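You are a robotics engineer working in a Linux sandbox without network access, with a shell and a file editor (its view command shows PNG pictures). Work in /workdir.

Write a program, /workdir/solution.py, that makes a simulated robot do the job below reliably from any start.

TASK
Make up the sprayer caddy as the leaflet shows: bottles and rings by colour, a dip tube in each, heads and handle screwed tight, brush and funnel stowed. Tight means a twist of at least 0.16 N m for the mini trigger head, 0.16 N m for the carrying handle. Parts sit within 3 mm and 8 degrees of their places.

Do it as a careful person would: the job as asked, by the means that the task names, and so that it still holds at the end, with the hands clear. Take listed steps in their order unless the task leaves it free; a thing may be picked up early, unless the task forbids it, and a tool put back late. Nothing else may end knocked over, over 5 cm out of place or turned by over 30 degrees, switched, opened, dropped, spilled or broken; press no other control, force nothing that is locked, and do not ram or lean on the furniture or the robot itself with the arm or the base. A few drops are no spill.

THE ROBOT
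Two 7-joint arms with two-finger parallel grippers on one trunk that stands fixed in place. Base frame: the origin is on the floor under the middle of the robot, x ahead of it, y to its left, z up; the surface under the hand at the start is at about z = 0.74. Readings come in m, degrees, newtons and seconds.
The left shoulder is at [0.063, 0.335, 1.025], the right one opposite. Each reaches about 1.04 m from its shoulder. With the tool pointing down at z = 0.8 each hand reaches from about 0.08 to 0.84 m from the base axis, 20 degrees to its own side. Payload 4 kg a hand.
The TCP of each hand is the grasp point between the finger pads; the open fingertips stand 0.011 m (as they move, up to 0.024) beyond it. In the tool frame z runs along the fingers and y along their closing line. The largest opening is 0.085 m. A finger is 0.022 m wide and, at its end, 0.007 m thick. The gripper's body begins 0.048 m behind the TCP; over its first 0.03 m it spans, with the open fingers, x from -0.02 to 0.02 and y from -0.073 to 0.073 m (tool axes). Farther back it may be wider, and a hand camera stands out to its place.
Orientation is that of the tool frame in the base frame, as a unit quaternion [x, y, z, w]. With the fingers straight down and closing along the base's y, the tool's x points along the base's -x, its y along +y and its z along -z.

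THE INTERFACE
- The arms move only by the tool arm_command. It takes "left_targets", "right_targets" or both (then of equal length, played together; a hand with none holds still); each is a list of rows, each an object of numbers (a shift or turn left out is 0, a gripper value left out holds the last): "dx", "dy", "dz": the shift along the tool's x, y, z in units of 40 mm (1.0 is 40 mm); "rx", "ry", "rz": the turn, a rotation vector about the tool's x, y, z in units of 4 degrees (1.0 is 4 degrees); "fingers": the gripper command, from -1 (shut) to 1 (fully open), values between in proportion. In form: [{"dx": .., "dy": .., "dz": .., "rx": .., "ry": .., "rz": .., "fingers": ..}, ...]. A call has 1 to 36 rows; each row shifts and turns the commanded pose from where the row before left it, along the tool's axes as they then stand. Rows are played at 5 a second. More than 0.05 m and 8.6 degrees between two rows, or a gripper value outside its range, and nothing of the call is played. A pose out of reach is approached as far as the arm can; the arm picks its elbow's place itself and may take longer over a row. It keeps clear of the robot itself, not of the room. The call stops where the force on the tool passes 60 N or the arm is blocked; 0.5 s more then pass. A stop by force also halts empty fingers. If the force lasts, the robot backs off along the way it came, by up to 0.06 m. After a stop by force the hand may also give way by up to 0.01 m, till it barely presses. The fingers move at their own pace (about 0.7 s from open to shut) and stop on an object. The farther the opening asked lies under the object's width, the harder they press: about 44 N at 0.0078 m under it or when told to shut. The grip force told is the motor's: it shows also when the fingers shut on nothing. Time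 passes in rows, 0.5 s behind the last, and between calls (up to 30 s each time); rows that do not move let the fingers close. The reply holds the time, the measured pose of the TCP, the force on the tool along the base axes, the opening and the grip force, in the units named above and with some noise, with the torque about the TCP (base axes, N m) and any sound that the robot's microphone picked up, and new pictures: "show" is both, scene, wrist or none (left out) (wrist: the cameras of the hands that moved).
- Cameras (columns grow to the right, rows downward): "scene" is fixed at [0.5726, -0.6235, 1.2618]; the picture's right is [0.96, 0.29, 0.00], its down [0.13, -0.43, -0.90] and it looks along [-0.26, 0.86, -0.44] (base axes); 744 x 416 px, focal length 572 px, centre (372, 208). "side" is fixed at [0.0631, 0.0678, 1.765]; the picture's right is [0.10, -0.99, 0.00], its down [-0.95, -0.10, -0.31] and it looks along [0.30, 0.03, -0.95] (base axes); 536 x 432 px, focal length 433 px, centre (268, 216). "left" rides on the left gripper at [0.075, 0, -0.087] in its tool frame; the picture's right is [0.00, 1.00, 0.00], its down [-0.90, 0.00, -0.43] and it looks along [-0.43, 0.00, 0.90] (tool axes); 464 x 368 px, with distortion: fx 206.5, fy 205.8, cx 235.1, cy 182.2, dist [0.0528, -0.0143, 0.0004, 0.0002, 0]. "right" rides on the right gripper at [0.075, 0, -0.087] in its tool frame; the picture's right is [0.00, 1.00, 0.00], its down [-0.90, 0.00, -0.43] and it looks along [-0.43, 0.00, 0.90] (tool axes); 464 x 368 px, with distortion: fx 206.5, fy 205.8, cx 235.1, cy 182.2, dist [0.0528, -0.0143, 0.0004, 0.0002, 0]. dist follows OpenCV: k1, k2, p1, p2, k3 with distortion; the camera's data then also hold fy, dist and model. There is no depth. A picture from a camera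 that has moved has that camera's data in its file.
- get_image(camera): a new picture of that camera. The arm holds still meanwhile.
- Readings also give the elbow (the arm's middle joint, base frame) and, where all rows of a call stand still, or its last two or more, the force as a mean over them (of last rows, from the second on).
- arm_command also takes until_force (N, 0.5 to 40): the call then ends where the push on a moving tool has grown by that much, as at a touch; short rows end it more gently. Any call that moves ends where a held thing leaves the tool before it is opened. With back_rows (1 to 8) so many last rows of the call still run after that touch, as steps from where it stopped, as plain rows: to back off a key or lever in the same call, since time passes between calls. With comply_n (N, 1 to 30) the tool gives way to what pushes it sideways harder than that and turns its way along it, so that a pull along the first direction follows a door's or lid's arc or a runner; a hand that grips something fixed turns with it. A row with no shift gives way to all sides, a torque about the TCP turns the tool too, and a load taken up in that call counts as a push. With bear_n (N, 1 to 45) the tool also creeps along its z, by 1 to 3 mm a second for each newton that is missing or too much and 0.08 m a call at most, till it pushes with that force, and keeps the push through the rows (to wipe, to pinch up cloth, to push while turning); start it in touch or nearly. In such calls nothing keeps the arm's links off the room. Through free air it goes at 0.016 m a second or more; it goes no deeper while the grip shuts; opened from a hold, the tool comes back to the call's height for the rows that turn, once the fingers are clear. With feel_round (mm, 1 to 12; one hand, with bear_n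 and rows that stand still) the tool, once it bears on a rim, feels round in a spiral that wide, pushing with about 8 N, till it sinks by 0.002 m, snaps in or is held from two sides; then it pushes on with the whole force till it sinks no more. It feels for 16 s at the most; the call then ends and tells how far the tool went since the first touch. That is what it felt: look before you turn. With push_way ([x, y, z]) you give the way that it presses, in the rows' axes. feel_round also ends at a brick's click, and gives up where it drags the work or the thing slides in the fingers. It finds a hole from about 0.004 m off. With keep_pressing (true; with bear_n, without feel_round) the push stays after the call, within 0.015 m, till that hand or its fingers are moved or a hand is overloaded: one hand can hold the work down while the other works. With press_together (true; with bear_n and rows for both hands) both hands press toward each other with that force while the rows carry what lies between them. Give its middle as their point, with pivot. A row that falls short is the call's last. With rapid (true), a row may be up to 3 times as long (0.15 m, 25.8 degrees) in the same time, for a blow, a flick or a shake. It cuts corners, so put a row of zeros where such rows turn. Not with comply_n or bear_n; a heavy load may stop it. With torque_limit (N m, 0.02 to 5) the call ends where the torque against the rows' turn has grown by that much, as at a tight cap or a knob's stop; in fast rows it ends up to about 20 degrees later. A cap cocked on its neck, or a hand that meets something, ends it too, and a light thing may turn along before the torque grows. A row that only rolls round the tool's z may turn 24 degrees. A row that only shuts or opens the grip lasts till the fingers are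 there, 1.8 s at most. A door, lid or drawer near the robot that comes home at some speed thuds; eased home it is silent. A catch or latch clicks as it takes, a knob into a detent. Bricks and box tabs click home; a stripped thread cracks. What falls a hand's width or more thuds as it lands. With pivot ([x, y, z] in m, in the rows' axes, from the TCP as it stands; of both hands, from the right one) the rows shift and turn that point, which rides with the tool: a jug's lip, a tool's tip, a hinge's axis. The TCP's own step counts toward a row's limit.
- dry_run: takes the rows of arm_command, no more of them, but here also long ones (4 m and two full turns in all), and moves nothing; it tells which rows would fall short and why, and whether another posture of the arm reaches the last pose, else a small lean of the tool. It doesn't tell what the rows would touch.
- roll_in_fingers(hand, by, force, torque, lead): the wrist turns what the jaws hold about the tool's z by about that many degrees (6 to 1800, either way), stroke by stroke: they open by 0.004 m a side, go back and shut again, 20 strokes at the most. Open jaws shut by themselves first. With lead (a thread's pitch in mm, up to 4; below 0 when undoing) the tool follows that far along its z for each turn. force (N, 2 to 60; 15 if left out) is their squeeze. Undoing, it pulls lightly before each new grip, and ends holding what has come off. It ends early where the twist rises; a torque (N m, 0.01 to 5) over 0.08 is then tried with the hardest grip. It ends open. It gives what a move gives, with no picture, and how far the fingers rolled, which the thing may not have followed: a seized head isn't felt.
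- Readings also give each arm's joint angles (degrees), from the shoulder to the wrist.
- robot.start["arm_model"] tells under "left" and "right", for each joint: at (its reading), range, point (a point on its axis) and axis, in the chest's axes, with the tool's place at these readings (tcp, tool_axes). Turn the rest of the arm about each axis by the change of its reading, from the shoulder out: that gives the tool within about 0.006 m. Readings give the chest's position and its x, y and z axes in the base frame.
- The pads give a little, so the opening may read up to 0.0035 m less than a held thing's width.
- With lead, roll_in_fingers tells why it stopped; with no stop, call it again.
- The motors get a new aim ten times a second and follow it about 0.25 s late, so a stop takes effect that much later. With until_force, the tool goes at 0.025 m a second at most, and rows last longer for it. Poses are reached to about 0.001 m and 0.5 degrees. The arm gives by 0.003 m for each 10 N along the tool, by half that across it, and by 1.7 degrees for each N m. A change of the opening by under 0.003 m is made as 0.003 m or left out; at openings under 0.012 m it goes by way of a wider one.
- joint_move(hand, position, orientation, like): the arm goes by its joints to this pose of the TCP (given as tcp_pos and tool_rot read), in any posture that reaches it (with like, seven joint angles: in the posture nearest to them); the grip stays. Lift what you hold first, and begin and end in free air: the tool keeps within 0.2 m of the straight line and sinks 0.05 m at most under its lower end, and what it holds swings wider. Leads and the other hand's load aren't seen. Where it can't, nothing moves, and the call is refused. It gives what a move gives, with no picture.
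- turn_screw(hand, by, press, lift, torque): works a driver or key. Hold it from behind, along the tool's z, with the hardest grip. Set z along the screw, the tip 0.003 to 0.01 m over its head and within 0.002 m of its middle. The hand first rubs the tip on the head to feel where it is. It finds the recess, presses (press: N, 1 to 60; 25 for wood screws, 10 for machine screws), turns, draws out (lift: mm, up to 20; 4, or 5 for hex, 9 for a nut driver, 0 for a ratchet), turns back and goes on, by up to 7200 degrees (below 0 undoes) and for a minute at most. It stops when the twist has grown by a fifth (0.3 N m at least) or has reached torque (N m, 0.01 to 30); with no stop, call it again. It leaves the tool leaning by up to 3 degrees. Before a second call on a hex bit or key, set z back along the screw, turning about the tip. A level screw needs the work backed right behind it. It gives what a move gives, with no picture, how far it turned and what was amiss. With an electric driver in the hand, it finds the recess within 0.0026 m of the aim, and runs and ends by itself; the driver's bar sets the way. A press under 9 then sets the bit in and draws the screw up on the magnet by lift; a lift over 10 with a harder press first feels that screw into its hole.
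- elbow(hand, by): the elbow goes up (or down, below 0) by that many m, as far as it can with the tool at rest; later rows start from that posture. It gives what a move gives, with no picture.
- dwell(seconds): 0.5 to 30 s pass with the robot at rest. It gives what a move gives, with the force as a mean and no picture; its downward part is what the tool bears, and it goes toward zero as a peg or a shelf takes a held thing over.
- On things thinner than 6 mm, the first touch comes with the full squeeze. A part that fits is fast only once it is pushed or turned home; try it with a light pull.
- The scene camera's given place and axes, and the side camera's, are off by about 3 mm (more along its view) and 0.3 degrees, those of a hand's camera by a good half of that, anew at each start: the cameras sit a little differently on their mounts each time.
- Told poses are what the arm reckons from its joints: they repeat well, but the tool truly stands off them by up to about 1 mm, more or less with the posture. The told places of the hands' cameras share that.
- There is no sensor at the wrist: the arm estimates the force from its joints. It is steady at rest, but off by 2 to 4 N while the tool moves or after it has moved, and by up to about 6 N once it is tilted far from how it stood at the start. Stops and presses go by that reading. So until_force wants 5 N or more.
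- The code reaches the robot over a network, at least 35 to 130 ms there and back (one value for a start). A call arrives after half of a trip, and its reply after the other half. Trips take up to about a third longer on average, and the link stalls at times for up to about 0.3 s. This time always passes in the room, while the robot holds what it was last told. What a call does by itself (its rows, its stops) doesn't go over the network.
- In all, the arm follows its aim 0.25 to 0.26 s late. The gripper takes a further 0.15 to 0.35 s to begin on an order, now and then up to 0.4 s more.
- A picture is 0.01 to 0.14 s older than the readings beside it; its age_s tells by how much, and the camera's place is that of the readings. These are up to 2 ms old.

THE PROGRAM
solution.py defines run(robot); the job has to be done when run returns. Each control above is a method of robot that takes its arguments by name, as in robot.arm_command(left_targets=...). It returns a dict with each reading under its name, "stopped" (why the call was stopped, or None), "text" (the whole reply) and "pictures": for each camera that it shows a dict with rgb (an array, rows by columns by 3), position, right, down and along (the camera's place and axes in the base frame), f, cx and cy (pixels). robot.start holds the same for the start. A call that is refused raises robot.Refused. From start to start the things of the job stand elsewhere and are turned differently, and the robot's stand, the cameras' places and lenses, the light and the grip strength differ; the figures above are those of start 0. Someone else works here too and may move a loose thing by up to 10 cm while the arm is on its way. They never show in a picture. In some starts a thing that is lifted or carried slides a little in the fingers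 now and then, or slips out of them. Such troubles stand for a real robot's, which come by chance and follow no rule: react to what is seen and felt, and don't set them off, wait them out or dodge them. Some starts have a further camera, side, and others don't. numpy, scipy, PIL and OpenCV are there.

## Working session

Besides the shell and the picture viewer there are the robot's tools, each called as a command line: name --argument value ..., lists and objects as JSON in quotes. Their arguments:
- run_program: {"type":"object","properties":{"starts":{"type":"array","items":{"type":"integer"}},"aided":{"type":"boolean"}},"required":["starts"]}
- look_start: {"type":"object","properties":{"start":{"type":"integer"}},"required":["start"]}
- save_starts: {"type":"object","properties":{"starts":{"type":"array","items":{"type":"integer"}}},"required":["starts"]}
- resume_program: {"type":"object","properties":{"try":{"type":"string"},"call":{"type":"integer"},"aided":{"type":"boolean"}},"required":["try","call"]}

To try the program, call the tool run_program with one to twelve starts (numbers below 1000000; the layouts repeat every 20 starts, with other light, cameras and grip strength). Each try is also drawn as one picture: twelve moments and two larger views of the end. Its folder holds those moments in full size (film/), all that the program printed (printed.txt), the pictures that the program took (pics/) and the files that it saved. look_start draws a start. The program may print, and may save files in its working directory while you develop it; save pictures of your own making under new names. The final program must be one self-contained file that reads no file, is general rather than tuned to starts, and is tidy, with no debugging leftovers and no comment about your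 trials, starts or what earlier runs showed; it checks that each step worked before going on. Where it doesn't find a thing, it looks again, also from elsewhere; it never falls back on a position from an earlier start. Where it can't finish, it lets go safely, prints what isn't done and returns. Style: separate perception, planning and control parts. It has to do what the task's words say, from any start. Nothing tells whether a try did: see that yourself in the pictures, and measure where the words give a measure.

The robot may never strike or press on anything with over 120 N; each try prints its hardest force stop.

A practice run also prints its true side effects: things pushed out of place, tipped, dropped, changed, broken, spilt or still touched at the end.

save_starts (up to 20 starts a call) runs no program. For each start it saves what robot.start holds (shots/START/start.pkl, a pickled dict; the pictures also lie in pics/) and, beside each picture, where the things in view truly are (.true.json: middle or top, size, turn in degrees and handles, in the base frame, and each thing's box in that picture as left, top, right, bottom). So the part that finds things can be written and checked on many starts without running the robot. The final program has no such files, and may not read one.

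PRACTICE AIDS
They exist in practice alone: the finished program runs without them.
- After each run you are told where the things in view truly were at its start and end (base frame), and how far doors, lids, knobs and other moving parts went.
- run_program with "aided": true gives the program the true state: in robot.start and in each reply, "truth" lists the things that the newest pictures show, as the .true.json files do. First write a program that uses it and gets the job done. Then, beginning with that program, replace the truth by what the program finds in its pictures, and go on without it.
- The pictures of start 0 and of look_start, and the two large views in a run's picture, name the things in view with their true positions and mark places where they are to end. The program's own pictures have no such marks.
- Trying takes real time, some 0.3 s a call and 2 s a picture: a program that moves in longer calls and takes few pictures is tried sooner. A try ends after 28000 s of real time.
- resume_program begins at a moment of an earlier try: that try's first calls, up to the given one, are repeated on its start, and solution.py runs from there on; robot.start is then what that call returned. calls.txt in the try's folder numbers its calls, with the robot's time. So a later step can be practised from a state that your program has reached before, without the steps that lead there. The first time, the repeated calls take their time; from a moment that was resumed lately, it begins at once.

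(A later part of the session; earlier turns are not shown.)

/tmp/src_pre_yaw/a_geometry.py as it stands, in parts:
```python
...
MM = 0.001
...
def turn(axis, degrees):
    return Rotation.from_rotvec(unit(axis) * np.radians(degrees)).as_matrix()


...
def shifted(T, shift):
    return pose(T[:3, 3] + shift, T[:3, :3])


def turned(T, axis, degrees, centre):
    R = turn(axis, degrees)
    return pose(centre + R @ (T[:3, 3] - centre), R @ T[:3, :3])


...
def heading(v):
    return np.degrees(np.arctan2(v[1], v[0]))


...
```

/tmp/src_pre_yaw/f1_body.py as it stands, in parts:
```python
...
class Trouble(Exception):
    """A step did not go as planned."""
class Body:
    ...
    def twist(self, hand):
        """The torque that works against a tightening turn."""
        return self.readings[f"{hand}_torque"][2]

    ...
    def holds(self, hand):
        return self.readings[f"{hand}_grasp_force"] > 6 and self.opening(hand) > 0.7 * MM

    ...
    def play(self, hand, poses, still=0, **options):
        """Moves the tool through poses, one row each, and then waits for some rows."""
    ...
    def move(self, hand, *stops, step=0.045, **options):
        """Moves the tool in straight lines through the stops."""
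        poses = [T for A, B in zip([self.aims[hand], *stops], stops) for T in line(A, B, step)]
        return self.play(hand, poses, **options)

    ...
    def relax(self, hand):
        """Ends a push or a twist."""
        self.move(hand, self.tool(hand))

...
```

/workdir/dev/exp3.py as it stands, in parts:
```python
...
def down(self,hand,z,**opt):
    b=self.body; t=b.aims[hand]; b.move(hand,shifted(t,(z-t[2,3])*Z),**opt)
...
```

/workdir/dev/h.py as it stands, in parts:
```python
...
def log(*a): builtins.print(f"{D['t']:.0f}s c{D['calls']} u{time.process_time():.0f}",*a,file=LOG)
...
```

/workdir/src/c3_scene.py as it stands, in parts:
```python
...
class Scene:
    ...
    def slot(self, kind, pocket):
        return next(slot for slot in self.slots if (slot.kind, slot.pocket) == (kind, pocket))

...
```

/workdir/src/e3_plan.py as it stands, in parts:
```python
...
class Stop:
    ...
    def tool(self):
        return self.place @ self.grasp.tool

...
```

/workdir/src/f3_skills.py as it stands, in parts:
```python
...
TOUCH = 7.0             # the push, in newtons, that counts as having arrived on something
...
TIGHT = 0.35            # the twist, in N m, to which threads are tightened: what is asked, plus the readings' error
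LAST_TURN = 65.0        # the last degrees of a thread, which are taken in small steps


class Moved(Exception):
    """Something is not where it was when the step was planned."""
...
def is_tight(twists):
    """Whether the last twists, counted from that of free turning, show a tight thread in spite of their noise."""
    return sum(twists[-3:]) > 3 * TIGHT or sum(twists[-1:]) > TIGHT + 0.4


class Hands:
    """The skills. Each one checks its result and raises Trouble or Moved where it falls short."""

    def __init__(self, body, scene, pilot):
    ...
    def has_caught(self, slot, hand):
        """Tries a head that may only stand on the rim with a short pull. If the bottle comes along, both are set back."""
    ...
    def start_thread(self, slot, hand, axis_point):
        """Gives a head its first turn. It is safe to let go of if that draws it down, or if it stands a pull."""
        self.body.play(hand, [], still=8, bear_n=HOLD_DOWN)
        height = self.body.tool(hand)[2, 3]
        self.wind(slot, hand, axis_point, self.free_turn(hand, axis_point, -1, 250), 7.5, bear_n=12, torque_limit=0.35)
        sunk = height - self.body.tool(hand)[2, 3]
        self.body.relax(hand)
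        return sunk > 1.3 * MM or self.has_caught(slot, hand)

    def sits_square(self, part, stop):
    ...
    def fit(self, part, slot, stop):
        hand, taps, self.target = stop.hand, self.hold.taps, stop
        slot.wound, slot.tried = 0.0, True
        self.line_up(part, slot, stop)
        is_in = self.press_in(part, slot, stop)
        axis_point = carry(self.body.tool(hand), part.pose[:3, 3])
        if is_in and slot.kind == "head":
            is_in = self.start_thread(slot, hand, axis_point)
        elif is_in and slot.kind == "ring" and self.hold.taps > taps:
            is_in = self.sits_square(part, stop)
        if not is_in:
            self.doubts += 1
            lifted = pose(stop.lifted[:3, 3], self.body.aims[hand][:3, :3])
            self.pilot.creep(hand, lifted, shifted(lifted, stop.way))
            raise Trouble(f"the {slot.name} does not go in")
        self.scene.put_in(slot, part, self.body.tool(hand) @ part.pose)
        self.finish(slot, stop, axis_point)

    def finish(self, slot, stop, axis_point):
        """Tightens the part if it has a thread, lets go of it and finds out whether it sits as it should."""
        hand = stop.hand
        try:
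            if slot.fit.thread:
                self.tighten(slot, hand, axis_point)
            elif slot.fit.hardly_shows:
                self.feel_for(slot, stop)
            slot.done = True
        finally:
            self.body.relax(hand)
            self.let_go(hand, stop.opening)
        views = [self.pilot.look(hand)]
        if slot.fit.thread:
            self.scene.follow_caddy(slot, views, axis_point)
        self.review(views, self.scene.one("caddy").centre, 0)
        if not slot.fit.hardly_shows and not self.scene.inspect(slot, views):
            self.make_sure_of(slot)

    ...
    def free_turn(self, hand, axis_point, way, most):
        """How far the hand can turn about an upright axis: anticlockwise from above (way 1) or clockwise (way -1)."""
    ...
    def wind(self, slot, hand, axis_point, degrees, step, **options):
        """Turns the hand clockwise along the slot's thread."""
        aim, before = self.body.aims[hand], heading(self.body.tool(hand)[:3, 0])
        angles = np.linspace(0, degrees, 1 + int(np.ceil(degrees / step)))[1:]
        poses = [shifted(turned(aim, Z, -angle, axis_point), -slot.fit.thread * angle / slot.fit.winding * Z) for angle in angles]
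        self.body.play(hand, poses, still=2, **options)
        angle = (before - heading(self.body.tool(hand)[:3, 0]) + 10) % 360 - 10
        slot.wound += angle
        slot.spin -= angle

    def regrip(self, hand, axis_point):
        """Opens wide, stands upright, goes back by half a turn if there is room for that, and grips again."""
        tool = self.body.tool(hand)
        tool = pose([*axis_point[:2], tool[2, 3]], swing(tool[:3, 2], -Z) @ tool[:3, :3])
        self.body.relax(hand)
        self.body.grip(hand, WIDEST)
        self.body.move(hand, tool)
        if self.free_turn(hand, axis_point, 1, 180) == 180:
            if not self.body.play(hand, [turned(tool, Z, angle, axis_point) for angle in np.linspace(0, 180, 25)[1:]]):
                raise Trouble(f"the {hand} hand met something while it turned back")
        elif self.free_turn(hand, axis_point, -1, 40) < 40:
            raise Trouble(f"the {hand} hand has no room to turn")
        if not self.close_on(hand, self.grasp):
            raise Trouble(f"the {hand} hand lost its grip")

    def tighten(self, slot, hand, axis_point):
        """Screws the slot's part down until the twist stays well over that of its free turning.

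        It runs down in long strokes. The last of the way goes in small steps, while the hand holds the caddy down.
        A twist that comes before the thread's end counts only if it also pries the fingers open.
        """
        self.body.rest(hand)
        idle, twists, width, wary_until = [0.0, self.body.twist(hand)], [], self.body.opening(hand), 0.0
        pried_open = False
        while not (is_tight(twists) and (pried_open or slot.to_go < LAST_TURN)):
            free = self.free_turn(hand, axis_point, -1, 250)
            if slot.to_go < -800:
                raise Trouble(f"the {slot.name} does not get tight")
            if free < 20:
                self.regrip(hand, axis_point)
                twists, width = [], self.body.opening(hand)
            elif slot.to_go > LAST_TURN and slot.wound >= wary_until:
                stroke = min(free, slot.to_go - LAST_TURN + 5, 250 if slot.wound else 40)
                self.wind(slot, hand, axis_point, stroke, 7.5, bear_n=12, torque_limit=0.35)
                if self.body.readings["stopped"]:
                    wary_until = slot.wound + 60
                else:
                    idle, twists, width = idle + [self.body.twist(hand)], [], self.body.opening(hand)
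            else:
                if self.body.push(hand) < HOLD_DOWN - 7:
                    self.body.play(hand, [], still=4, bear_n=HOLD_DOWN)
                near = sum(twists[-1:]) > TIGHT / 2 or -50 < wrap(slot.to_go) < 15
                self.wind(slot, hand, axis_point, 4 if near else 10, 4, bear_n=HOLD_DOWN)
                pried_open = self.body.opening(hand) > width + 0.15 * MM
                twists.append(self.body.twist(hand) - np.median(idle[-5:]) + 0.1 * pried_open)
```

```bash
cd /workdir && cat src/f1_body.py && grep -n "class Slot" -A45 src/b2_parts.py && grep -n "class Fit" -A32 src/b2_parts.py
```

```text
# ======================================================================================
# Control: the robot's calls
# ======================================================================================

class Trouble(Exception):
    """A step did not go as planned."""


class Body:
    """The robot's arms, grippers and cameras, with their latest readings."""

    ROW = dict(dx=0.04, dy=0.04, dz=0.04, rx=4.0, ry=4.0, rz=4.0)     # the units of a row
    GIVE = 0.33 * MM                                                   # of the arm along the tool, for each newton

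    def __init__(self, robot):
        self.robot, self.readings = robot, robot.start
        self.arms = {hand: Arm(robot.start["arm_model"][hand], robot.start) for hand in HANDS}
        self.mounts = {hand: np.eye(4) for hand in HANDS}
        self.aims = {hand: self.tool(hand) for hand in HANDS}
        self.table_colours = {}

    def tool(self, hand):
        return pose(self.readings[f"{hand}_tcp_pos"], Rotation.from_quat(self.readings[f"{hand}_tool_rot"]).as_matrix())

    def joints(self, hand):
        return np.array(self.readings[f"{hand}_joint angles"])

    def opening(self, hand):
        return min(self.readings[f"{hand}_opening"], WIDEST)

    def twist(self, hand):
        """The torque that works against a tightening turn."""
        return self.readings[f"{hand}_torque"][2]

    def push(self, hand):
        return self.readings[f"{hand}_force"][2]

    def holds(self, hand):
        return self.readings[f"{hand}_grasp_force"] > 6 and self.opening(hand) > 0.7 * MM

    def command(self, hand, rows, **options):
        """Plays rows of any number; False if something stopped them."""
        for first in range(0, len(rows), 36):
            self.readings = self.robot.arm_command(**{f"{hand}_targets": rows[first:first + 36]}, **options)
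            if self.readings["stopped"]:
                return False
        return True

    def track(self, hand, goal, pressing=False):
        """Keeps track of the commanded pose, from which the next rows count. The arm stands a little off it."""
        tool = self.tool(hand)
        if pressing:
            self.aims[hand] = pose([*goal[:2, 3], tool[2, 3] - self.GIVE * self.push(hand)],
                                   turn(Z, heading(tool[:3, 0]) - heading(goal[:3, 0])) @ goal[:3, :3])
        elif self.readings["stopped"] or gap(goal, tool) > 1.5 * MM or turn_between(goal, tool) > 1:
            self.aims[hand] = tool
        else:
            self.aims[hand] = blend(goal, tool, 0.3)

    def play(self, hand, poses, still=0, **options):
        """Moves the tool through poses, one row each, and then waits for some rows."""
        rows, poses = [], [self.aims[hand], *poses]
        for A, B in zip(poses, poses[1:]):
            step = invert(A) @ B
            amounts = [*step[:3, 3], *np.degrees(rotation_vector(step[:3, :3]))]
            rows.append({name: float(amount / size) for (name, size), amount in zip(self.ROW.items(), amounts)})
        arrived = self.command(hand, rows + [dict(dx=0.0)] * still, **options)
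        self.track(hand, poses[-1], "bear_n" in options)
        return arrived

    def move(self, hand, *stops, step=0.045, **options):
        """Moves the tool in straight lines through the stops."""
        poses = [T for A, B in zip([self.aims[hand], *stops], stops) for T in line(A, B, step)]
        return self.play(hand, poses, **options)

    def move_joints(self, hand, poses, postures):
        """Moves the arm by its joints. A way that the robot refuses is halved, since rows would let the elbow stray."""
        goal, half = poses[-1], len(poses) // 2
        try:
            self.readings = self.robot.joint_move(hand=hand, position=goal[:3, 3].tolist(), like=postures[-1].tolist(),
                                                  orientation=Rotation.from_matrix(goal[:3, :3]).as_quat().tolist())
        except self.robot.Refused:
            if half < 2:
                return self.move(hand, *poses)
            return self.move_joints(hand, poses[:half], postures[:half]) and self.move_joints(hand, poses[half:], postures[half:])
        self.track(hand, goal)
        return not self.readings["stopped"]

    def grip(self, hand, opening):
        self.command(hand, [dict(fingers=float(np.clip(2 * opening / WIDEST - 1, -1, 1)))])

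    def rest(self, hand):
        self.play(hand, [], still=2)

    def relax(self, hand):
        """Ends a push or a twist."""
        self.move(hand, self.tool(hand))

    def view(self, camera, picture):
        view = View(picture, self.mounts.get(camera, np.eye(4)), camera if camera in HANDS else None,
                    {hand: self.tool(hand) for hand in HANDS}, {hand: self.opening(hand) for hand in HANDS},
                    self.table_colours.get(camera))
        self.table_colours[camera] = view.table_colour
        return view

    def look(self, camera):
        return self.view(camera, self.robot.get_image(camera=camera)["pictures"][camera])

    def calibrate(self, hand, views):
        """Corrects the hand camera's place, also in the views that are given."""
        error = mount_error(views)
        self.mounts[hand] = self.mounts[hand] @ error
        return error
171:class Slot:
172-    """A place in the made-up caddy."""
173-    kind: str
174-    pocket: str = None
175-    part: Thing = None      # what has been put there
176-    spin: float = 0.0       # the part's turn against the leaflet's
177-    wound: float = 0.0      # how far it has been turned along its thread
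178-    tried: bool = False     # whether a part has been held over its mouth, and so may have dropped in
179-    done: bool = False
180-    failures: float = 0.0
181-
182-    @property
183-    def fit(self):
184-        return FITS[self.kind]
185-
186-    @property
187-    def colour(self):
188-        return self.pocket if self.kind in ("bottle", "ring") else None
189-
190-    @property
191-    def height(self):
192-        return self.fit.height + FITS["bottle"].height * (self.kind in ON_BOTTLE)
193-
194-    @property
195-    def turns(self):
196-        """How many turns of the part fit the slot; 0 for any. A screwed part that keeps failing may point anywhere."""
197-        return 0 if self.fit.thread and self.failures >= 5 else KINDS[self.kind].turns
198-
199-    @property
200-    def to_go(self):
201-        """The turn that is left to the end of the thread."""
202-        return self.fit.winding - self.wound
203-
204-    @property
205-    def sunk(self):
206-        """How far the thread has drawn the part down."""
207-        return self.fit.thread and self.fit.thread * min(1.0, round(self.wound / self.fit.winding, 1))
208-
209-    @property
210-    def spot(self):
211-        return np.array(POCKETS.get(self.pocket) or dict(brush=BRUSH_HOLE, funnel=FUNNEL_HOLE).get(self.kind, (0, 0))) * MM
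212-
213-    @property
214-    def name(self):
215-        return f"{self.kind} at the {self.pocket} pocket" if self.pocket else self.kind
216-
147:class Fit:
148-    """How a kind of part goes into its place."""
149-    height: float           # of its origin over that of the bottle or caddy, when it has been set in
150-    depth: float            # how far it goes in from the mouth
151-    slack: float = 6 * MM   # nothing can hold it up this near to the end of that way
152-    thread: float = 0.0     # how much farther a thread draws it down
153-    winding: float = 0.0    # and the angle that this takes
154-    slide: float = 0.0      # the last of the way, which it slides by itself where a hand has no room
155-    taps: int = 7           # how often it may be tried at the mouth before its seat in the fingers is in doubt
156-    heading: float = 0.0    # its turn against the caddy in the leaflet
157-    hardly_shows: bool = False      # whether, once it is in, pictures cannot tell it from the empty place
158-
159-
160-ON_BOTTLE = ("ring", "tube", "head")
161-FITS = dict(bottle=Fit(6 * MM, 29 * MM),
162-            ring=Fit(78 * MM, 23 * MM, taps=3),
163-            tube=Fit(16.6 * MM, 84.5 * MM, taps=5, hardly_shows=True),
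164-            head=Fit(96 * MM, 19 * MM, 4.4 * MM, 6 * MM, 720, taps=13, heading=180),
165-            handle=Fit(41.5 * MM, 14 * MM, 7 * MM, 3.75 * MM, 1080),
166-            funnel=Fit(6 * MM, 29 * MM, slide=10 * MM),
167-            brush=Fit(6 * MM, 29 * MM, slide=12 * MM))
168-
169-
170-@dataclass(eq=False)
171-class Slot:
172-    """A place in the made-up caddy."""
173-    kind: str
174-    pocket: str = None
175-    part: Thing = None      # what has been put there
176-    spin: float = 0.0       # the part's turn against the leaflet's
177-    wound: float = 0.0      # how far it has been turned along its thread
178-    tried: bool = False     # whether a part has been held over its mouth, and so may have dropped in
179-    done: bool = False
```

```bash
cd /workdir && cat dev/h.py | sed -n 1,200p; grep -h " tight " runs/032_*/log.txt runs/033_*/log.txt | cut -c1-230 | head -60
```

```text
# ---- development harness ----
import sys,time,pickle,os,traceback,builtins,resource
np.set_printoptions(precision=4,suppress=True,linewidth=200,legacy='1.25')
D=dict(calls=0,pics=0,t=0,job=None,truth=[],n=0); LOG=open('log.txt','w',buffering=1); VIEWS=open('views.pkl','wb'); T0=time.time()
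def log(*a): builtins.print(f"{D['t']:.0f}s c{D['calls']} u{time.process_time():.0f}",*a,file=LOG)
SHORT=[]
class Abort(BaseException): pass
def print(*a):
    e=sys.exc_info()[1]
    if e and not isinstance(e,(Trouble,Moved)): log(traceback.format_exc()); SHORT.append(traceback.format_exc()[-500:])
    log('PRINT',*a); SHORT.append(f"{D['t']:.0f}s "+' '.join(map(str,a))[:150])
    if len(SHORT)>=globals().get('MAXT',99): raise Abort()
class Proxy:
    def __init__(s,r): s.r=r; s.start=r.start; s.Refused=r.Refused
    def __getattr__(s,n):
        def f(**k):
            try: r=getattr(s.r,n)(**k)
            except s.Refused as e: log('REFUSED',n,str(e)[:200]); raise
            finally: D['calls']+=1
            D['t']=r.get('time_s',D['t'])
            if r.get('truth'): t=r['truth']; D['truth']=t['things'] if isinstance(t,dict) else t
            if n=='get_image': D['pics']+=1
            else:
                h=k.get('hand') or ('left' if 'left_targets' in k else 'right'); rows=k.get(h+'_targets',[])
                extra=[l[:160] for l in r['text'].split('\n') if not l.startswith(('left_','right_','chest','time_s')) and not any(w in l for w in('joints allow','stops so far','hardest press of'))]
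                log('   .',n[:5],h[0],len(rows),{a:b for a,b in k.items() if a in('until_force','bear_n','torque_limit')} or '',np.array(r[h+'_tcp_pos']),'F',r[h+'_force'],'Mz',r[h+'_torque'][2],'w',r[h+'_opening'],r[h+'_grasp_force'],'q',np.round(r[h+'_joint angles']).astype(int),*extra)
            return r
        return f
def dump_things(): return [(t.kind,t.pose.copy(),t.colour,t.hand) for t in D['job'].scene.things]
def picture(tag,view,things,others):
    os.makedirs('ov',exist_ok=True); t=things[0]; c=carry(view.placed(t),t.shape.centre); u,d=view.project(c); r=max(28,min(200,1.5*t.shape.radius*view.focal[0]/max(d,.03))); k=300/(2*r)
    im=cv2.warpAffine(view.rgb,np.array([[k,0,150-k*u[0]],[0,k,150-k*u[1]]]),(300,300),flags=cv2.INTER_CUBIC)
    for t in things:
        for p in visible_edges(view,t,others,step=max(1.5,5/k))[1]: cv2.circle(im,tuple(np.round(((p-u)*k+150)*16).astype(int)),12,(255,0,255),-1,cv2.LINE_AA,4)
    D['n']+=1; cv2.putText(im,f"{D['n']} {tag}",(3,14),0,.45,(255,255,0),1); cv2.imwrite(f"ov/{D['n']:03d}.jpg",im[...,::-1]); return f"ov{D['n']}"
def wrap_method(cls,name,after=None,before=None):
    f=getattr(cls,name)
    def g(self,*a,**k):
        b=before(self,*a,**k) if before else None
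        r=f(self,*a,**k)
        if after: after(self,r,b,*a,**k)
        return r
    setattr(cls,name,g)
def dp(A,B): return f"d{((B[:3,3]-A[:3,3])*1000).round(1)} r{np.degrees(rotation_vector(B[:3,:3]@A[:3,:3].T)).round(1)}"
def terr(thing,P):
    c=carry(P,thing.shape.centre); k=[t for t in D['truth'] if thing.kind in t['name'] and (not thing.colour or thing.colour in t['name'])]
    k=min(k,key=lambda t:np.linalg.norm(np.array(t['centre'])-c),default=None)
    return '' if k is None or np.linalg.norm(k['centre']-c)>.05 else f"truth-est {((k['centre']-c)*1000).round(1)} tilt {k.get('tilt')}"
def sg(s): return f"m{s.match:.2f} s{s.support:.2f}"
def _view(self,r,b,camera,pic):
    r.index=D['pics']; pickle.dump((r.index,camera,{k:v for k,v in pic.items() if k!='rgb'},cv2.imencode('.png',r.rgb)[1],self.mounts.get(camera,np.eye(4)),r.tools,r.openings,r.table_colour,dump_things() if D['job'] else []),VIEWS); VIEWS.flush()
wrap_method(Body,'view',_view)
wrap_method(Body,'calibrate',lambda s,r,b,h,v:log('calib',h,(r[:3,3]*1000).round(2)))
_search=search
def search(views,known,thing,*a,**k):
    r=_search(views,known,thing,*a,**k); v=min(views,key=lambda v:np.linalg.norm(v.project(r.thing.centre)[0]-[232,150])+1e3*(v.hand is None))
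    log('search',r.thing.name,sg(r),r.credible,r.edges,r.thing.centre,f'tilt {angle_between(r.thing.pose[:3,2],Z):.0f}',terr(r.thing,r.thing.pose),picture('find '+sg(r),v,[r.thing],known)); return r
_examine=examine
def examine(*a,**k): D['last']=r=_examine(*a,**k); return r
_judge=judge
def judge(*a):
    last=D['last']; r=_judge(*a); D['judged']=r
    if r.thing.hand is None: D['last']=last; r.in_sight and r.support<.4 and log(' latest',r.thing.name,sg(r))
    return r
_polish=polish
def polish(*a,**k): D['last']=r=_polish(*a,**k); return r
wrap_method(Scene,'recheck',lambda s,r,b,t,v,near:log(' recheck',t.name,r,sg(D['last']),dp(b,t.pose),terr(t,t.pose),f'v{v[-1].index}',picture('re '+sg(D['last']),v[-1],[t],s.things) if (not r or t is D.get('target')) else ''),lambda s,t,v,near:t.pose.copy())
wrap_method(Scene,'measure_load',lambda s,r,b,t,v,h:log(' load',t.name,sg(r),dp(b[0],r.thing.pose),(t.pose[:3,3]*1000).round(1),terr(t,v.placed(t)),f'v{v.index}','SLID'*(h.pose is not b[0]),f'px{v.shift(t.at(b[1],t.hand),t):.1f}',picture('load '+sg(r),v,[r.thing],s.others(t))),lambda s,t,v,h:(h.pose,t.pose.copy()))
wrap_method(Scene,'measure_offered',lambda s,r,b,t,v,o:log(' offered',t.name,sg(r),dp(t.pose,r.thing.pose),f'v{v[-1].index}',picture('offer '+sg(r),v[-1],[r.thing],s.others(t))))
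wrap_method(Scene,'aim',lambda s,r,b,slot,v:log(' aim',r[:3,3],dp(s.seat(slot),r),v and picture('aim',v[-1],[x.part for x in s.slots[::-1] if x.pocket==slot.pocket and x.part and slot.kind in ON_BOTTLE] or [s.one('caddy')],s.things)))
wrap_method(Scene,'inspect',lambda s,r,b,slot,v:log(' inspect',slot.name,r,sg(D['last']),dp(slot.part.pose,D['last'].thing.pose),terr(slot.part,slot.part.pose),f'v{v[-1].index}',picture('insp '+sg(D['last']),v[-1],[D['last'].thing],s.others(slot.part))))
wrap_method(Hands,'put_away',None,lambda s,p:log('PUTAWAY',p.name))
wrap_method(Hands,'go_on',None,lambda s,slot:log('RETIGHTEN',slot.name))
def sd(st): return f"{st.hand} tilt {angle_between(st.tool[:3,2],-Z):.0f} w{st.grasp.width/MM:.0f} at {st.tool[:3,3]} cost {st.cost:.2f} open {st.opening:.3f} rise {st.rise:.3f}"
wrap_method(Hands,'take',None,lambda s,p,st,lr:(D.update(target=p),log('TAKE',p.name,sd(st),lr)))
wrap_method(Hands,'hand_over',None,lambda s,p,m:log('HANDOVER',p.name,m.taker,m.place[:3,3],f'{m.cost:.2f}'))
wrap_method(Hands,'set_down',None,lambda s,p,st:log('SETDOWN',p.name,sd(st)))
wrap_method(Hands,'fit',lambda s,r,b,p,slot,st:(log('DONE',slot.name),checkpoint()),lambda s,p,slot,st:log('FIT',slot.name,sd(st)))
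wrap_method(Hands,'press_in',lambda s,r,b,p,slot,st:log(' in:',slot.kind,r,'calls',D['calls']-b,dp(st.tool,s.body.tool(st.hand)),'seat',st.place[:3,3]),lambda *a:D['calls'])
wrap_method(Hands,'tighten',lambda s,r,b,slot,*a:log(' tight',slot.kind,f'from {b:.0f} turned {slot.wound:.0f} spin {wrap(slot.spin):.0f}'),lambda s,slot,*a:slot.spin)
wrap_method(Hands,'wind',lambda s,r,b,slot,h,*a,**k:log(f'  wind {slot.wound:.1f} twist {s.body.twist(h)} w{s.body.opening(h)}'))
wrap_method(Body,'track',None,lambda s,h,g,*a:log('    . off',((s.tool(h)[:3,3]-g[:3,3])*1000).round(1)) if gap(s.tool(h),g)>.0012 else 0)
wrap_method(Job,'hunt',lambda s,r,b,*a:log('HUNT',*a,s.wanted(*a)))
wrap_method(Hands,'has_caught',lambda s,r,b,*a:log(' CAUGHT',r))
wrap_method(Hands,'start_thread',lambda s,r,b,slot,h,a:log(' THREAD',r,f'sunk {(b-s.body.tool(h)[2,3])*1000:.1f} wound {slot.wound:.0f}'),lambda s,slot,h,a:s.body.tool(h)[2,3])
if globals().get('WITNESS'): wrap_method(Hands,'press_in',None,lambda s,p,slot,st:slot.kind in WITNESS and log(' witness',slot.kind,f"v{s.body.look('scene').index}"))
if globals().get('PULL'): wrap_method(Hands,'start_thread',lambda s,r,b,slot,h,a:r and slot.pocket in PULL and s.has_caught(slot,h))
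wrap_method(Scene,'register',lambda s,r,b,v:log(' register',r,sg(D['last']),((v.pose[:3,3]-b[:3,3])*1000).round(1)),lambda s,v:v.pose.copy())
wrap_method(Scene,'cross_check',lambda s,r,b,t,o,a,h:log(' cross',t.name,t.pose is not b,sg(D['last']),D['last'].edges,dp(a.tools[t.hand]@b,a.tools[t.hand]@D['last'].thing.pose),f'v{o.index} v{a.index}',picture('cross '+sg(D['last']),a,[D['last'].thing],s.others(t))),lambda s,t,*a:t.pose)
def checkpoint():
    j=D['job']; sc=j.scene; os.makedirs('cp',exist_ok=True)
    pickle.dump(dict(things=dump_things(),slots=[(sc.things.index(x.part) if x.part else None,x.spin,x.done) for x in sc.slots],wall=sc.bench.wall,edge=sc.bench.edge,mounts=j.body.mounts,colours=j.body.table_colours,start={k:v for k,v in D['start'].items() if k not in('pictures','truth')},calls=D['calls']),open(f"cp/{D['calls']}.pkl",'wb')); log('CHECKPOINT',D['calls'])
wrap_method(Job,'survey',lambda s,r,b:(log('SURVEYED wall',s.scene.bench,len(s.scene.things)),checkpoint()))
def run(robot):
    cv2.setNumThreads(1); p=Proxy(robot); D['start']=robot.start; cp=None
    log('cameras',list(robot.start['pictures']))
    if globals().get('NOSIDE'): robot.start['pictures'].pop('side',None)
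    if RESUME:
        cp=pickle.load(open(f'/workdir/runs/{RESUME[0]}/cp/{RESUME[1]}.pkl','rb')); D['start']=p.start=cp['start']; D['calls']=cp['calls']
    try:
        D['job']=j=Job(p)
        if cp:
            j.body.readings=robot.start; j.body.aims={h:j.body.tool(h) for h in HANDS}; sc=j.scene; sc.bench=Bench(cp['wall'],cp.get('edge')); sc.things=[make(k,P,c) for k,P,c,h in cp['things']]; j.body.mounts=cp['mounts']; j.body.table_colours=cp['colours']; j.survey=lambda:None
            for x,(i,spin,done) in zip(sc.slots,cp['slots']): x.part=None if i is None else sc.things[i]; x.spin=spin; x.done=done; x.wound=x.fit.winding*done
        if 'ONLY0' in globals(): globals()['ONLY']=ONLY0(j)
        for x in j.scene.slots:
            if not ONLY(x): x.failures=99
        if 'setup' in globals(): setup(j)
        j.run()
    except Abort: pass
    except Exception: log(traceback.format_exc()); SHORT.append(traceback.format_exc()[-900:])
    builtins.print('\n'.join(SHORT[-14:]),f"\nsim {D['t']:.0f} cpu {time.process_time():.0f} real {time.time()-T0:.0f} calls {D['calls']} mem {resource.getrusage(0).ru_maxrss//1024}")
833s c533 u74  tight head from 95 turned 749 spin -44
996s c620 u80  tight head from -55 turned 746 spin 170
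1150s c702 u87  tight head from 125 turned 738 spin -3
1378s c827 u97  tight head from -55 turned 745 spin 170
1559s c919 u103  tight handle from 15 turned 1085 spin 10
806s c509 u82  tight head from -160 turned 721 spin 89
987s c604 u90  tight head from 125 turned 721 spin 13
1168s c701 u102  tight head from -10 turned 753 spin -153
1302s c769 u106  tight head from -55 turned 724 spin -169
1491s c862 u114  tight handle from -165 turned 1080 spin -166
792s c485 u83  tight head from 140 turned 721 spin 29
970s c585 u89  tight head from 35 turned 753 spin -168
1148s c679 u96  tight head from 140 turned 753 spin -4
1271s c738 u102  tight head from -25 turned 716 spin -131
1506s c861 u114  tight handle from -165 turned 1088 spin -173
790s c493 u79  tight head from -130 turned 739 spin 101
931s c569 u86  tight head from 15 turned 717 spin -102
1084s c648 u91  tight head from 65 turned 741 spin -66
1249s c736 u100  tight head from 5 turned 718 spin -103
1476s c853 u108  tight handle from -165 turned 1085 spin -170
808s c528 u84  tight head from -160 turned 749 spin 60
964s c613 u92  tight head from -45 turned 749 spin 166
1112s c693 u98  tight head from 125 turned 722 spin 14
1305s c799 u112  tight head from -40 turned 717 spin -147
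1487s c892 u120  tight handle from 15 turned 1084 spin 11
1003s c644 u83  tight head from 155 turned 745 spin 19
1166s c736 u92  tight head from 125 turned 717 spin 18
1381s c835 u104  tight head from -55 turned 753 spin 162
1628s c972 u113  tight head from 20 turned 745 spin -116
1839s c1072 u122  tight handle from 15 turned 1081 spin 14
758s c487 u75  tight head from 110 turned 742 spin -22
965s c607 u85  tight head from 125 turned 753 spin -18
1102s c682 u91  tight head from -40 turned 745 spin -175
1274s c771 u99  tight head from -20 turned 745 spin -175
1502s c881 u111  tight handle from -165 turned 1083 spin -168
792s c490 u87  tight head from -40 turned 749 spin -180
984s c599 u94  tight head from 125 turned 717 spin 18
1132s c679 u102  tight head from -40 turned 749 spin -179
1343s c792 u115  tight head from -160 turned 749 spin 61
1533s c886 u123  tight handle from -165 turned 1081 spin -165
829s c513 u79  tight head from 125 turned 741 spin -6
992s c600 u87  tight head from -70 turned 749 spin 151
1147s c691 u96  tight head from 125 turned 721 spin 14
1352s c800 u107  tight head from 20 turned 721 spin -91
1586s c920 u135  tight handle from -165 turned 1081 spin -166
780s c498 u77  tight head from 110 turned 725 spin -5
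946s c592 u84  tight head from -55 turned 745 spin 170
1144s c693 u95  tight head from 125 turned 721 spin 14
1408s c854 u110  tight head from -55 turned 745 spin 170
1650s c972 u125  tight handle from -165 turned 1084 spin -169
744s c476 u73  tight head from 110 turned 717 spin 2
924s c579 u82  tight head from 110 turned 721 spin -1
1086s c668 u91  tight head from 110 turned 749 spin -30
1216s c736 u97  tight head from 110 turned 721 spin -1
1420s c837 u108  tight handle from -0 turned 1084 spin -4
847s c539 u80  tight head from 110 turned 741 spin -21
1003s c624 u87  tight head from 120 turned 749 spin -29
1169s c713 u97  tight head from 110 turned 721 spin -1
1368s c821 u110  tight head from 110 turned 741 spin -21
1547s c909 u119  tight handle from 0 turned 1081 spin -0
```

```bash
cd /workdir && cp -r src /tmp/src_pre_anew && grep -n "def check_load" -A8 src/f2_moves.py && cat dev/ed.py && python3 - <<'E'
import sys; sys.path.insert(0,'dev')
from ed import sub
f='src/f3_skills.py'
import os
f = f if os.path.exists(f) else 'f3_skills.py'
s=open('src/f3_skills.py').read()
def rep(a,b):
    global s
    assert s.count(a)==1,(s.count(a),a)
    s=s.replace(a,b)
rep('''LAST_TURN = 65.0        # the last degrees of a thread, which are taken in small steps
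''','''LAST_TURN = 65.0        # the last degrees of a thread, which are taken in small steps
OVERRUN = 7.0           # the degrees past its thread's end by which a head that has started well is getting tight
RESTARTS = 6            # how often a head that runs on past them is undone and started anew
''')
rep('''    return sum(twists[-3:]) > 3 * TIGHT or sum(twists[-1:]) > TIGHT + 0.4
''','''    return sum(twists[-3:]) > 3 * TIGHT or sum(twists[-1:]) > TIGHT + 0.4


def is_slack(twists):
    return len(twists) > 1 and np.mean(twists[-2:]) < 0.75 * TIGHT
''')
rep('''        """Gives a head its first turn. It is safe to let go of if that draws it down, or if it stands a pull."""
''','''        """Presses a head on and gives it its first turn; True if that draws it down."""
''')
rep('''        return sunk > 1.3 * MM or self.has_caught(slot, hand)
''','''        return sunk > 1.3 * MM
''')
rep('''            is_in = self.start_thread(slot, hand, axis_point)
''','''            is_in = self.start_thread(slot, hand, axis_point) or self.has_caught(slot, hand)
''')
rep('''                self.tighten(slot, hand, axis_point)
''','''                self.screw_home(slot, hand, axis_point)
''')
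rep('''        """Turns the hand clockwise along the slot's thread."""
        aim, before = self.body.aims[hand], heading(self.body.tool(hand)[:3, 0])
        angles = np.linspace(0, degrees, 1 + int(np.ceil(degrees / step)))[1:]
''','''        """Turns the hand along the slot's thread: clockwise, or back for degrees below 0."""
        aim, before, sign = self.body.aims[hand], heading(self.body.tool(hand)[:3, 0]), -1 if degrees < 0 else 1
        angles = np.linspace(0, degrees, 1 + int(np.ceil(abs(degrees) / step)))[1:]
''')
rep('''        angle = (before - heading(self.body.tool(hand)[:3, 0]) + 10) % 360 - 10
''','''        angle = sign * ((sign * (before - heading(self.body.tool(hand)[:3, 0])) + 10) % 360 - 10)
''')
rep('''    def regrip(self, hand, axis_point):
        """Opens wide, stands upright, goes back by half a turn if there is room for that, and grips again."""
''','''    def regrip(self, hand, axis_point, way):
        """Opens wide, stands upright, goes half a turn against the way of the work if there is room, and grips again."""
''')
rep('''        if self.free_turn(hand, axis_point, 1, 180) == 180:
            if not self.body.play(hand, [turned(tool, Z, angle, axis_point) for angle in np.linspace(0, 180, 25)[1:]]):
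                raise Trouble(f"the {hand} hand met something while it turned back")
        elif self.free_turn(hand, axis_point, -1, 40) < 40:
''','''        if self.free_turn(hand, axis_point, -way, 180) == 180:
            if not self.body.play(hand, [turned(tool, Z, -way * angle, axis_point) for angle in np.linspace(0, 180, 25)[1:]]):
                raise Trouble(f"the {hand} hand met something while it turned back")
        elif self.free_turn(hand, axis_point, way, 40) < 40:
''')
rep('''    def tighten(self, slot, hand, axis_point):
        """Screws the slot's part down until the twist stays well over that of its free turning.

''','''    def screw_home(self, slot, hand, axis_point):
        """Tightens the slot's part. A head that is still slack where it points as in the leaflet is started anew."""
        for _ in range(RESTARTS if slot.kind == "head" else 0):
            if self.tighten(slot, hand, axis_point, OVERRUN):
                return
            if self.unscrew(slot, hand, axis_point):
                self.set_on_anew(slot, hand, axis_point)
        if not self.tighten(slot, hand, axis_point, 800):
            raise Trouble(f"the {slot.name} does not get tight")

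    def unscrew(self, slot, hand, axis_point, beyond=30, holding=50):
        """Turns a head back to beyond its thread's start, with new grips only while the thread is holding it."""
        for _ in range(20):
            free = self.free_turn(hand, axis_point, 1, 250)
            if free >= slot.wound + beyond:
                self.body.relax(hand)
                self.wind(slot, hand, axis_point, -slot.wound - beyond, 7.5)
                return True
            if (stroke := min(free, slot.wound - holding)) >= 10:
                self.wind(slot, hand, axis_point, -stroke, 7.5, bear_n=8)
            else:
                self.regrip(hand, axis_point, 1)
        return False

    def set_on_anew(self, slot, hand, axis_point):
        """Lifts an undone head just clear of its thread, turns it to where it is to start, and starts it."""
        self.body.move(hand, shifted(self.body.aims[hand], 3.25 * MM * Z))
        self.wind(slot, hand, axis_point, -slot.wound, 7.5)
        self.body.move(hand, shifted(self.body.aims[hand], -11 * MM * Z), step=1.3 * MM, until_force=TOUCH)
        if not self.body.holds(hand):
            raise Trouble(f"the {hand} hand lost its grip")
        self.start_thread(slot, hand, axis_point)

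    def tighten(self, slot, hand, axis_point, overrun):
        """Screws the slot's part down until the twist stays well over that of its free turning.

''')
rep('''        A twist that comes before the thread's end counts only if it also pries the fingers open.
''','''        A twist that comes before the thread's end counts only if it also pries the fingers open. Returns False
        if the part is still slack that many degrees past the end.
''')
rep('''            if slot.to_go < -800:
                raise Trouble(f"the {slot.name} does not get tight")
            if free < 20:
                self.regrip(hand, axis_point)
''','''            if slot.to_go < -overrun and (is_slack(twists) or slot.to_go < -overrun - LAST_TURN):
                return False
            if free < 20:
                self.regrip(hand, axis_point, -1)
''')
rep('''                twists.append(self.body.twist(hand) - np.median(idle[-5:]) + 0.1 * pried_open)''','''                twists.append(self.body.twist(hand) - np.median(idle[-5:]) + 0.1 * pried_open)
        return True''')
open('src/f3_skills.py','w').write(s)
h=open('dev/h.py').read()
h=h.replace("log(' tight',slot.kind,f'from","log(' tight' if r else ' slack',slot.kind,f'from")
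open('dev/h.py','w').write(h)
E
tail -45 src/f3_skills.py; cat dev/cfg.py; grep -n "def follow_caddy" -A25 src/c3_scene.py
```

```text
23:    def check_load(self, hand):
24-        part = self.scene.load(hand)
25-        if part and not self.body.holds(hand):
26-            raise Trouble(f"the {part.name} slipped out of the {hand} hand")
27-
28-    def creep(self, hand, *stops, still=0):
29-        """A straight move that gives up at a touch."""
30-        arrived = self.body.move(hand, *stops, step=0.01, still=still, until_force=GUARD)
31-        self.check_load(hand)
def sub(f,a,b,n=1):
    s=open('/workdir/'+(f if '/' in f else 'src/'+f)).read(); assert s.count(a)==n,(f,a[:80],s.count(a)); open('/workdir/'+(f if '/' in f else 'src/'+f),'w').write(s.replace(a,b))
            else:
                self.regrip(hand, axis_point, 1)
        return False

    def set_on_anew(self, slot, hand, axis_point):
        """Lifts an undone head just clear of its thread, turns it to where it is to start, and starts it."""
        self.body.move(hand, shifted(self.body.aims[hand], 3.25 * MM * Z))
        self.wind(slot, hand, axis_point, -slot.wound, 7.5)
        self.body.move(hand, shifted(self.body.aims[hand], -11 * MM * Z), step=1.3 * MM, until_force=TOUCH)
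        if not self.body.holds(hand):
            raise Trouble(f"the {hand} hand lost its grip")
        self.start_thread(slot, hand, axis_point)

    def tighten(self, slot, hand, axis_point, overrun):
        """Screws the slot's part down until the twist stays well over that of its free turning.

        It runs down in long strokes. The last of the way goes in small steps, while the hand holds the caddy down.
        A twist that comes before the thread's end counts only if it also pries the fingers open. Returns False
        if the part is still slack that many degrees past the end.
        """
        self.body.rest(hand)
        idle, twists, width, wary_until = [0.0, self.body.twist(hand)], [], self.body.opening(hand), 0.0
        pried_open = False
        while not (is_tight(twists) and (pried_open or slot.to_go < LAST_TURN)):
            free = self.free_turn(hand, axis_point, -1, 250)
            if slot.to_go < -overrun and (is_slack(twists) or slot.to_go < -overrun - LAST_TURN):
                return False
            if free < 20:
                self.regrip(hand, axis_point, -1)
                twists, width = [], self.body.opening(hand)
            elif slot.to_go > LAST_TURN and slot.wound >= wary_until:
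                stroke = min(free, slot.to_go - LAST_TURN + 5, 250 if slot.wound else 40)
                self.wind(slot, hand, axis_point, stroke, 7.5, bear_n=12, torque_limit=0.35)
                if self.body.readings["stopped"]:
                    wary_until = slot.wound + 60
                else:
                    idle, twists, width = idle + [self.body.twist(hand)], [], self.body.opening(hand)
            else:
                if self.body.push(hand) < HOLD_DOWN - 7:
                    self.body.play(hand, [], still=4, bear_n=HOLD_DOWN)
                near = sum(twists[-1:]) > TIGHT / 2 or -50 < wrap(slot.to_go) < 15
                self.wind(slot, hand, axis_point, 4 if near else 10, 4, bear_n=HOLD_DOWN)
                pried_open = self.body.opening(hand) > width + 0.15 * MM
                twists.append(self.body.twist(hand) - np.median(idle[-5:]) + 0.1 * pried_open)
        return True
RESUME=None; MAXT=30; ONLY=lambda x: True; NOSIDE=False
220:    def follow_caddy(self, slot, views, axis_point):
221-        """Catches up with the turn that the caddy may have made along with the slot's tight thread."""
222-        caddy = self.one("caddy")
223-        self.reseat()
224-        whole, evidence = self.made_up(caddy.pose), Evidence(views, self.others(caddy, *self.seated))
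225-        best = max((examine(evidence, whole.at(turned(caddy.pose, Z, -angle, axis_point)), *freedom(caddy))
226-                    for angle in range(0, 26, 5)), key=lambda sighting: sighting.support)
227-        if best.support > 0.45:
228-            caddy.pose = settle(best.thing).pose
229-            self.put_in(slot, slot.part, slot.part.pose)
230-
231-    def measure_load(self, part, view, hold):
232-        """Fits a held part in its hand. It is near the pose in which it was taken, unless it has slid since."""
233-        evidence = Evidence([view], self.others(part))
234-        down = np.abs(view.tools[part.hand][2, :3]) * [1, 0, 1]
235-        pinch = pinch_point(view.openings[part.hand])
236-
237-        def refit(T, shift=(2, 0.5, 2), tilt=(0.7, 3, 1), blurs=FINE):
238-            return examine(evidence, part.at(T, part.hand), shift, tilt, pinch, blurs)
239-
240-        best = examine(evidence, part.at(hold.pose, part.hand), *hold.spread, blurs=FINE)
241-        slid = refit(part.pose, np.hypot(0.5, 4 * down), (0.7, 10, 1), MEDIUM)
242-        if best.support < 0.6 or view.shift(part, (slid if slid.quality > best.quality + 0.04 else best).thing) > hold.tolerance:
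243-            starts = np.array([shifted(turned(part.pose, Y, angle, pinch), 4.5 * MM * way)
244-                               for angle in range(-72, 73, 4) for way in (0 * X, X, -X, Z, -Z, 2.2 * down)])
245-            rough = [refit(T, blurs=(2.5, 1.2)) for T in starts[np.argsort(-evidence.match(part, starts)[0])[:70]]]
```

```bash
cd /workdir && cat dev/mk.py && grep -n "def " src/d_arm.py && grep -n "THREAD\|FIT head" runs/033_start57/log.txt | head -4 && grep -n -B3 -A22 "THREAD" runs/033_start57/log.txt | cut -c1-220 | head -50
```

```text
import sys,glob
parts=[open(f).read().strip('\n') for f in sorted(glob.glob('/workdir/src/*.py'))]+[open('/workdir/dev/'+f).read() for f in sys.argv[1:]]
open('/workdir/solution.py','w').write('\n\n\n'.join(parts)+'\n')
13:    def __init__(self, model, start):
26:    def forward(self, q):
41:    def _linearise(self, q, goals):
49:    def _first_guess(self, goals):
66:    def solve(self, goals):
84:    def follow(self, q, path):
96:    def margin(self, q):
99:    def balls(self, q):
636:654s c436 u70 FIT head at the green pocket left tilt 0 w18 at [0.5406 0.0547 0.8959] cost 0.01 open 0.032 rise 0.025
658:684s c449 u72  THREAD True sunk 2.5 wound 250
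754:805s c513 u76 FIT head at the yellow pocket left tilt 1 w18 at [0.5469 0.1535 0.896 ] cost 0.02 open 0.032 rise 0.025
814:864s c552 u81  THREAD True sunk 2.6 wound 250
655-683s c448 u72     . off [ 0.5 -0.8  5.7]
656-683s c448 u72   wind 249.8 twist 0.09 w0.018
657-684s c449 u72    . arm_c l 1  [0.5401 0.0541 0.8934] F [0.4, -0.4, 6.7] Mz 0.07 w 0.018 25.8 q [  4  51 -54  76  42  72 104]
658:684s c449 u72  THREAD True sunk 2.5 wound 250
659-685s c450 u72    . arm_c l 2  [0.5401 0.0541 0.8934] F [0.4, -0.5, 6.5] Mz 0.08 w 0.018 26.2 q [  4  51 -54  76  42  72 104]
660-687s c451 u72    . arm_c l 10 {'bear_n': 12, 'torque_limit': 0.35} [0.5404 0.0548 0.8926] F [0.9, -0.5, 11.1] Mz 0.04 w 0.018 26.2 q [  0  57 -65  76  51  78 158]
661-687s c451 u72   wind 309.7 twist 0.04 w0.018
662-688s c452 u72    . arm_c l 1  [0.5405 0.0548 0.8927] F [-0.7, -0.3, 5.4] Mz 0.03 w 0.018 26.5 q [  0  57 -65  75  50  78 158]
663-690s c453 u72    . arm_c l 1  [0.5402 0.0547 0.8928] F [-0.9, -0.9, 1.1] Mz 0.02 w 0.0853 0.0 q [  0  57 -65  76  50  78 158]
664-691s c454 u72    . arm_c l 1  [0.54   0.0545 0.8905] F [2.5, -1.6, 2.4] Mz 0.06 w 0.0853 0.1 q [  1  57 -65  75  51  78 158]
665-691s c454 u72     . off [-0.4  0.2 -2.1]
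666-697s c455 u72    . arm_c l 24  [0.5402 0.0542 0.8922] F [1.8, -0.6, 0.9] Mz 0.11 w 0.0853 0.0 q [ 17  43 -24  75  18  65   0]
667-698s c456 u72    . arm_c l 1  [0.54   0.0543 0.8919] F [1.8, -0.5, 1.0] Mz 0.12 w 0.018 26.8 q [ 17  43 -24  75  18  65   0]
668-704s c457 u72    . arm_c l 26 {'bear_n': 12, 'torque_limit': 0.35} [0.5415 0.0537 0.89  ] F [0.8, -1.2, 12.2] Mz 0.03 w 0.018 26.0 q [  1  56 -63  75  49  77 159]
669-704s c457 u72     . off [ 1.1 -0.7 -1. ]
670-704s c457 u72   wind 489.6 twist 0.03 w0.018
671-705s c458 u72    . arm_c l 1  [0.5417 0.0537 0.8901] F [-0.1, -0.2, 5.5] Mz -0.02 w 0.018 25.7 q [  1  56 -63  75  49  77 160]
672-707s c459 u72    . arm_c l 1  [0.5416 0.054  0.8901] F [0.4, -0.6, 0.2] Mz -0.02 w 0.0853 0.0 q [  1  56 -63  75  49  77 160]
673-708s c460 u72    . arm_c l 1  [0.5403 0.0541 0.8865] F [2.1, -1.1, 1.6] Mz 0.07 w 0.0853 0.0 q [  1  56 -62  76  49  76 159]
674-708s c460 u72     . off [-0.1 -0.2 -3.5]
675-713s c461 u72    . arm_c l 24  [0.5404 0.0547 0.8907] F [0.7, -1.2, 1.2] Mz 0.01 w 0.0853 0.1 q [ 19  43 -21  76  16  64   1]
676-715s c462 u72    . arm_c l 1  [0.5401 0.0546 0.8903] F [1.3, -1.8, 0.4] Mz 0.07 w 0.018 25.9 q [ 19  43 -21  76  16  64   1]
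677-721s c463 u72    . arm_c l 25 {'bear_n': 12, 'torque_limit': 0.35} [0.5411 0.0539 0.8882] F [1.9, -0.3, 12.1] Mz 0.02 w 0.018 26.2 q [  2  54 -59  76  46  74 152]
678-721s c463 u72   wind 660.3 twist 0.02 w0.018
679-721s c464 u72    . arm_c l 1  [0.5412 0.0538 0.8883] F [1.6, -0.1, 6.9] Mz 0.03 w 0.018 26.4 q [  2  54 -59  75  46  75 152]
680-723s c465 u72    . arm_c l 1  [0.5409 0.054  0.8883] F [1.7, -0.5, 0.8] Mz 0.02 w 0.0853 0.0 q [  2  54 -59  76  46  74 152]
--
811-863s c551 u81     . off [-0.5 -1.   5.6]
812-863s c551 u81   wind 250.0 twist 0.06 w0.018
813-864s c552 u81    . arm_c l 1  [0.5455 0.1544 0.894 ] F [0.1, 1.3, 7.4] Mz 0.04 w 0.018 26.4 q [-11  49 -58  84  41  70 112]
814:864s c552 u81  THREAD True sunk 2.6 wound 250
815-865s c553 u81    . arm_c l 2  [0.5453 0.1543 0.8941] F [0.2, 1.1, 7.1] Mz 0.06 w 0.018 26.4 q [-11  49 -58  84  41  69 112]
816-866s c554 u81    . arm_c l 1  [0.5453 0.1543 0.8941] F [0.1, 1.1, 7.1] Mz 0.06 w 0.018 26.4 q [-11  49 -58  84  41  69 112]
817-868s c555 u81    . arm_c l 1  [0.5451 0.1546 0.8941] F [1.1, 0.4, 0.5] Mz 0.04 w 0.0853 0.0 q [-11  49 -57  84  41  69 112]
818-868s c556 u81    . arm_c l 1  [0.5467 0.1538 0.8918] F [1.1, -0.8, 1.5] Mz 0.15 w 0.0853 0.0 q [-10  49 -56  84  42  70 110]
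819-868s c556 u81     . off [-0.1 -0.6 -2.3]
820-874s c557 u81    . arm_c l 24  [0.5461 0.1538 0.8934] F [1.7, -2.3, 0.1] Mz 0.05 w 0.0853 0.1 q [ 13  37 -11  85   7  59 -42]
821-876s c558 u81    . arm_c l 1  [0.5461 0.1537 0.8935] F [1.6, -2.2, 0.1] Mz 0.05 w 0.018 26.2 q [ 13  37 -11  85   7  59 -43]
822-882s c559 u81    . arm_c l 30 {'bear_n': 12, 'torque_limit': 0.35} [0.547  0.1532 0.8914] F [-1.6, -1.3, 13.9] Mz 0.07 w 0.018 26.3 q [-11  51 -60  83  45  72 139]
823-882s c559 u81     . off [-0.  -1.2 -0.7]
824-882s c559 u81   wind 460.0 twist 0.07 w0.018
825-883s c560 u81    . arm_c l 1  [0.547  0.153  0.8915] F [0.9, -0.4, 4.8] Mz 0.03 w 0.018 25.5 q [-10  51 -60  83  45  72 139]
826-885s c561 u81    . arm_c l 1  [0.5469 0.1531 0.8915] F [1.9, -1.3, 0.9] Mz 0.02 w 0.0853 0.0 q [-11  51 -60  84  45  72 139]
827-886s c562 u81    . arm_c l 1  [0.5458 0.1547 0.8891] F [1.0, -1.6, 2.2] Mz 0.11 w 0.0853 0.0 q [-11  51 -60  84  45  72 139]
828-886s c562 u81     . off [-1.   0.3 -2.3]
829-891s c563 u81    . arm_c l 24  [0.5473 0.1537 0.8922] F [1.3, -1.4, -0.8] Mz 0.04 w 0.0853 0.1 q [ 10  37 -15  85  10  59 -15]
830-893s c564 u81    . arm_c l 1  [0.5472 0.1537 0.892 ] F [1.3, -1.5, -0.8] Mz 0.03 w 0.018 25.7 q [ 10  37 -15  85  10  59 -15]
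831-900s c565 u81    . arm_c l 29 {'bear_n': 12, 'torque_limit': 0.35} [0.5459 0.1538 0.89  ] F [-3.4, 0.4, 11.3] Mz 0.07 w 0.018 26.0 q [-11  52 -62  83  47  73 158]
832-900s c565 u81   wind 660.1 twist 0.07 w0.018
833-900s c566 u81    . arm_c l 1  [0.5464 0.1533 0.8901] F [-1.5, 2.0, 6.6] Mz 0.01 w 0.018 25.9 q [-11  52 -62  83  47  74 158]
```

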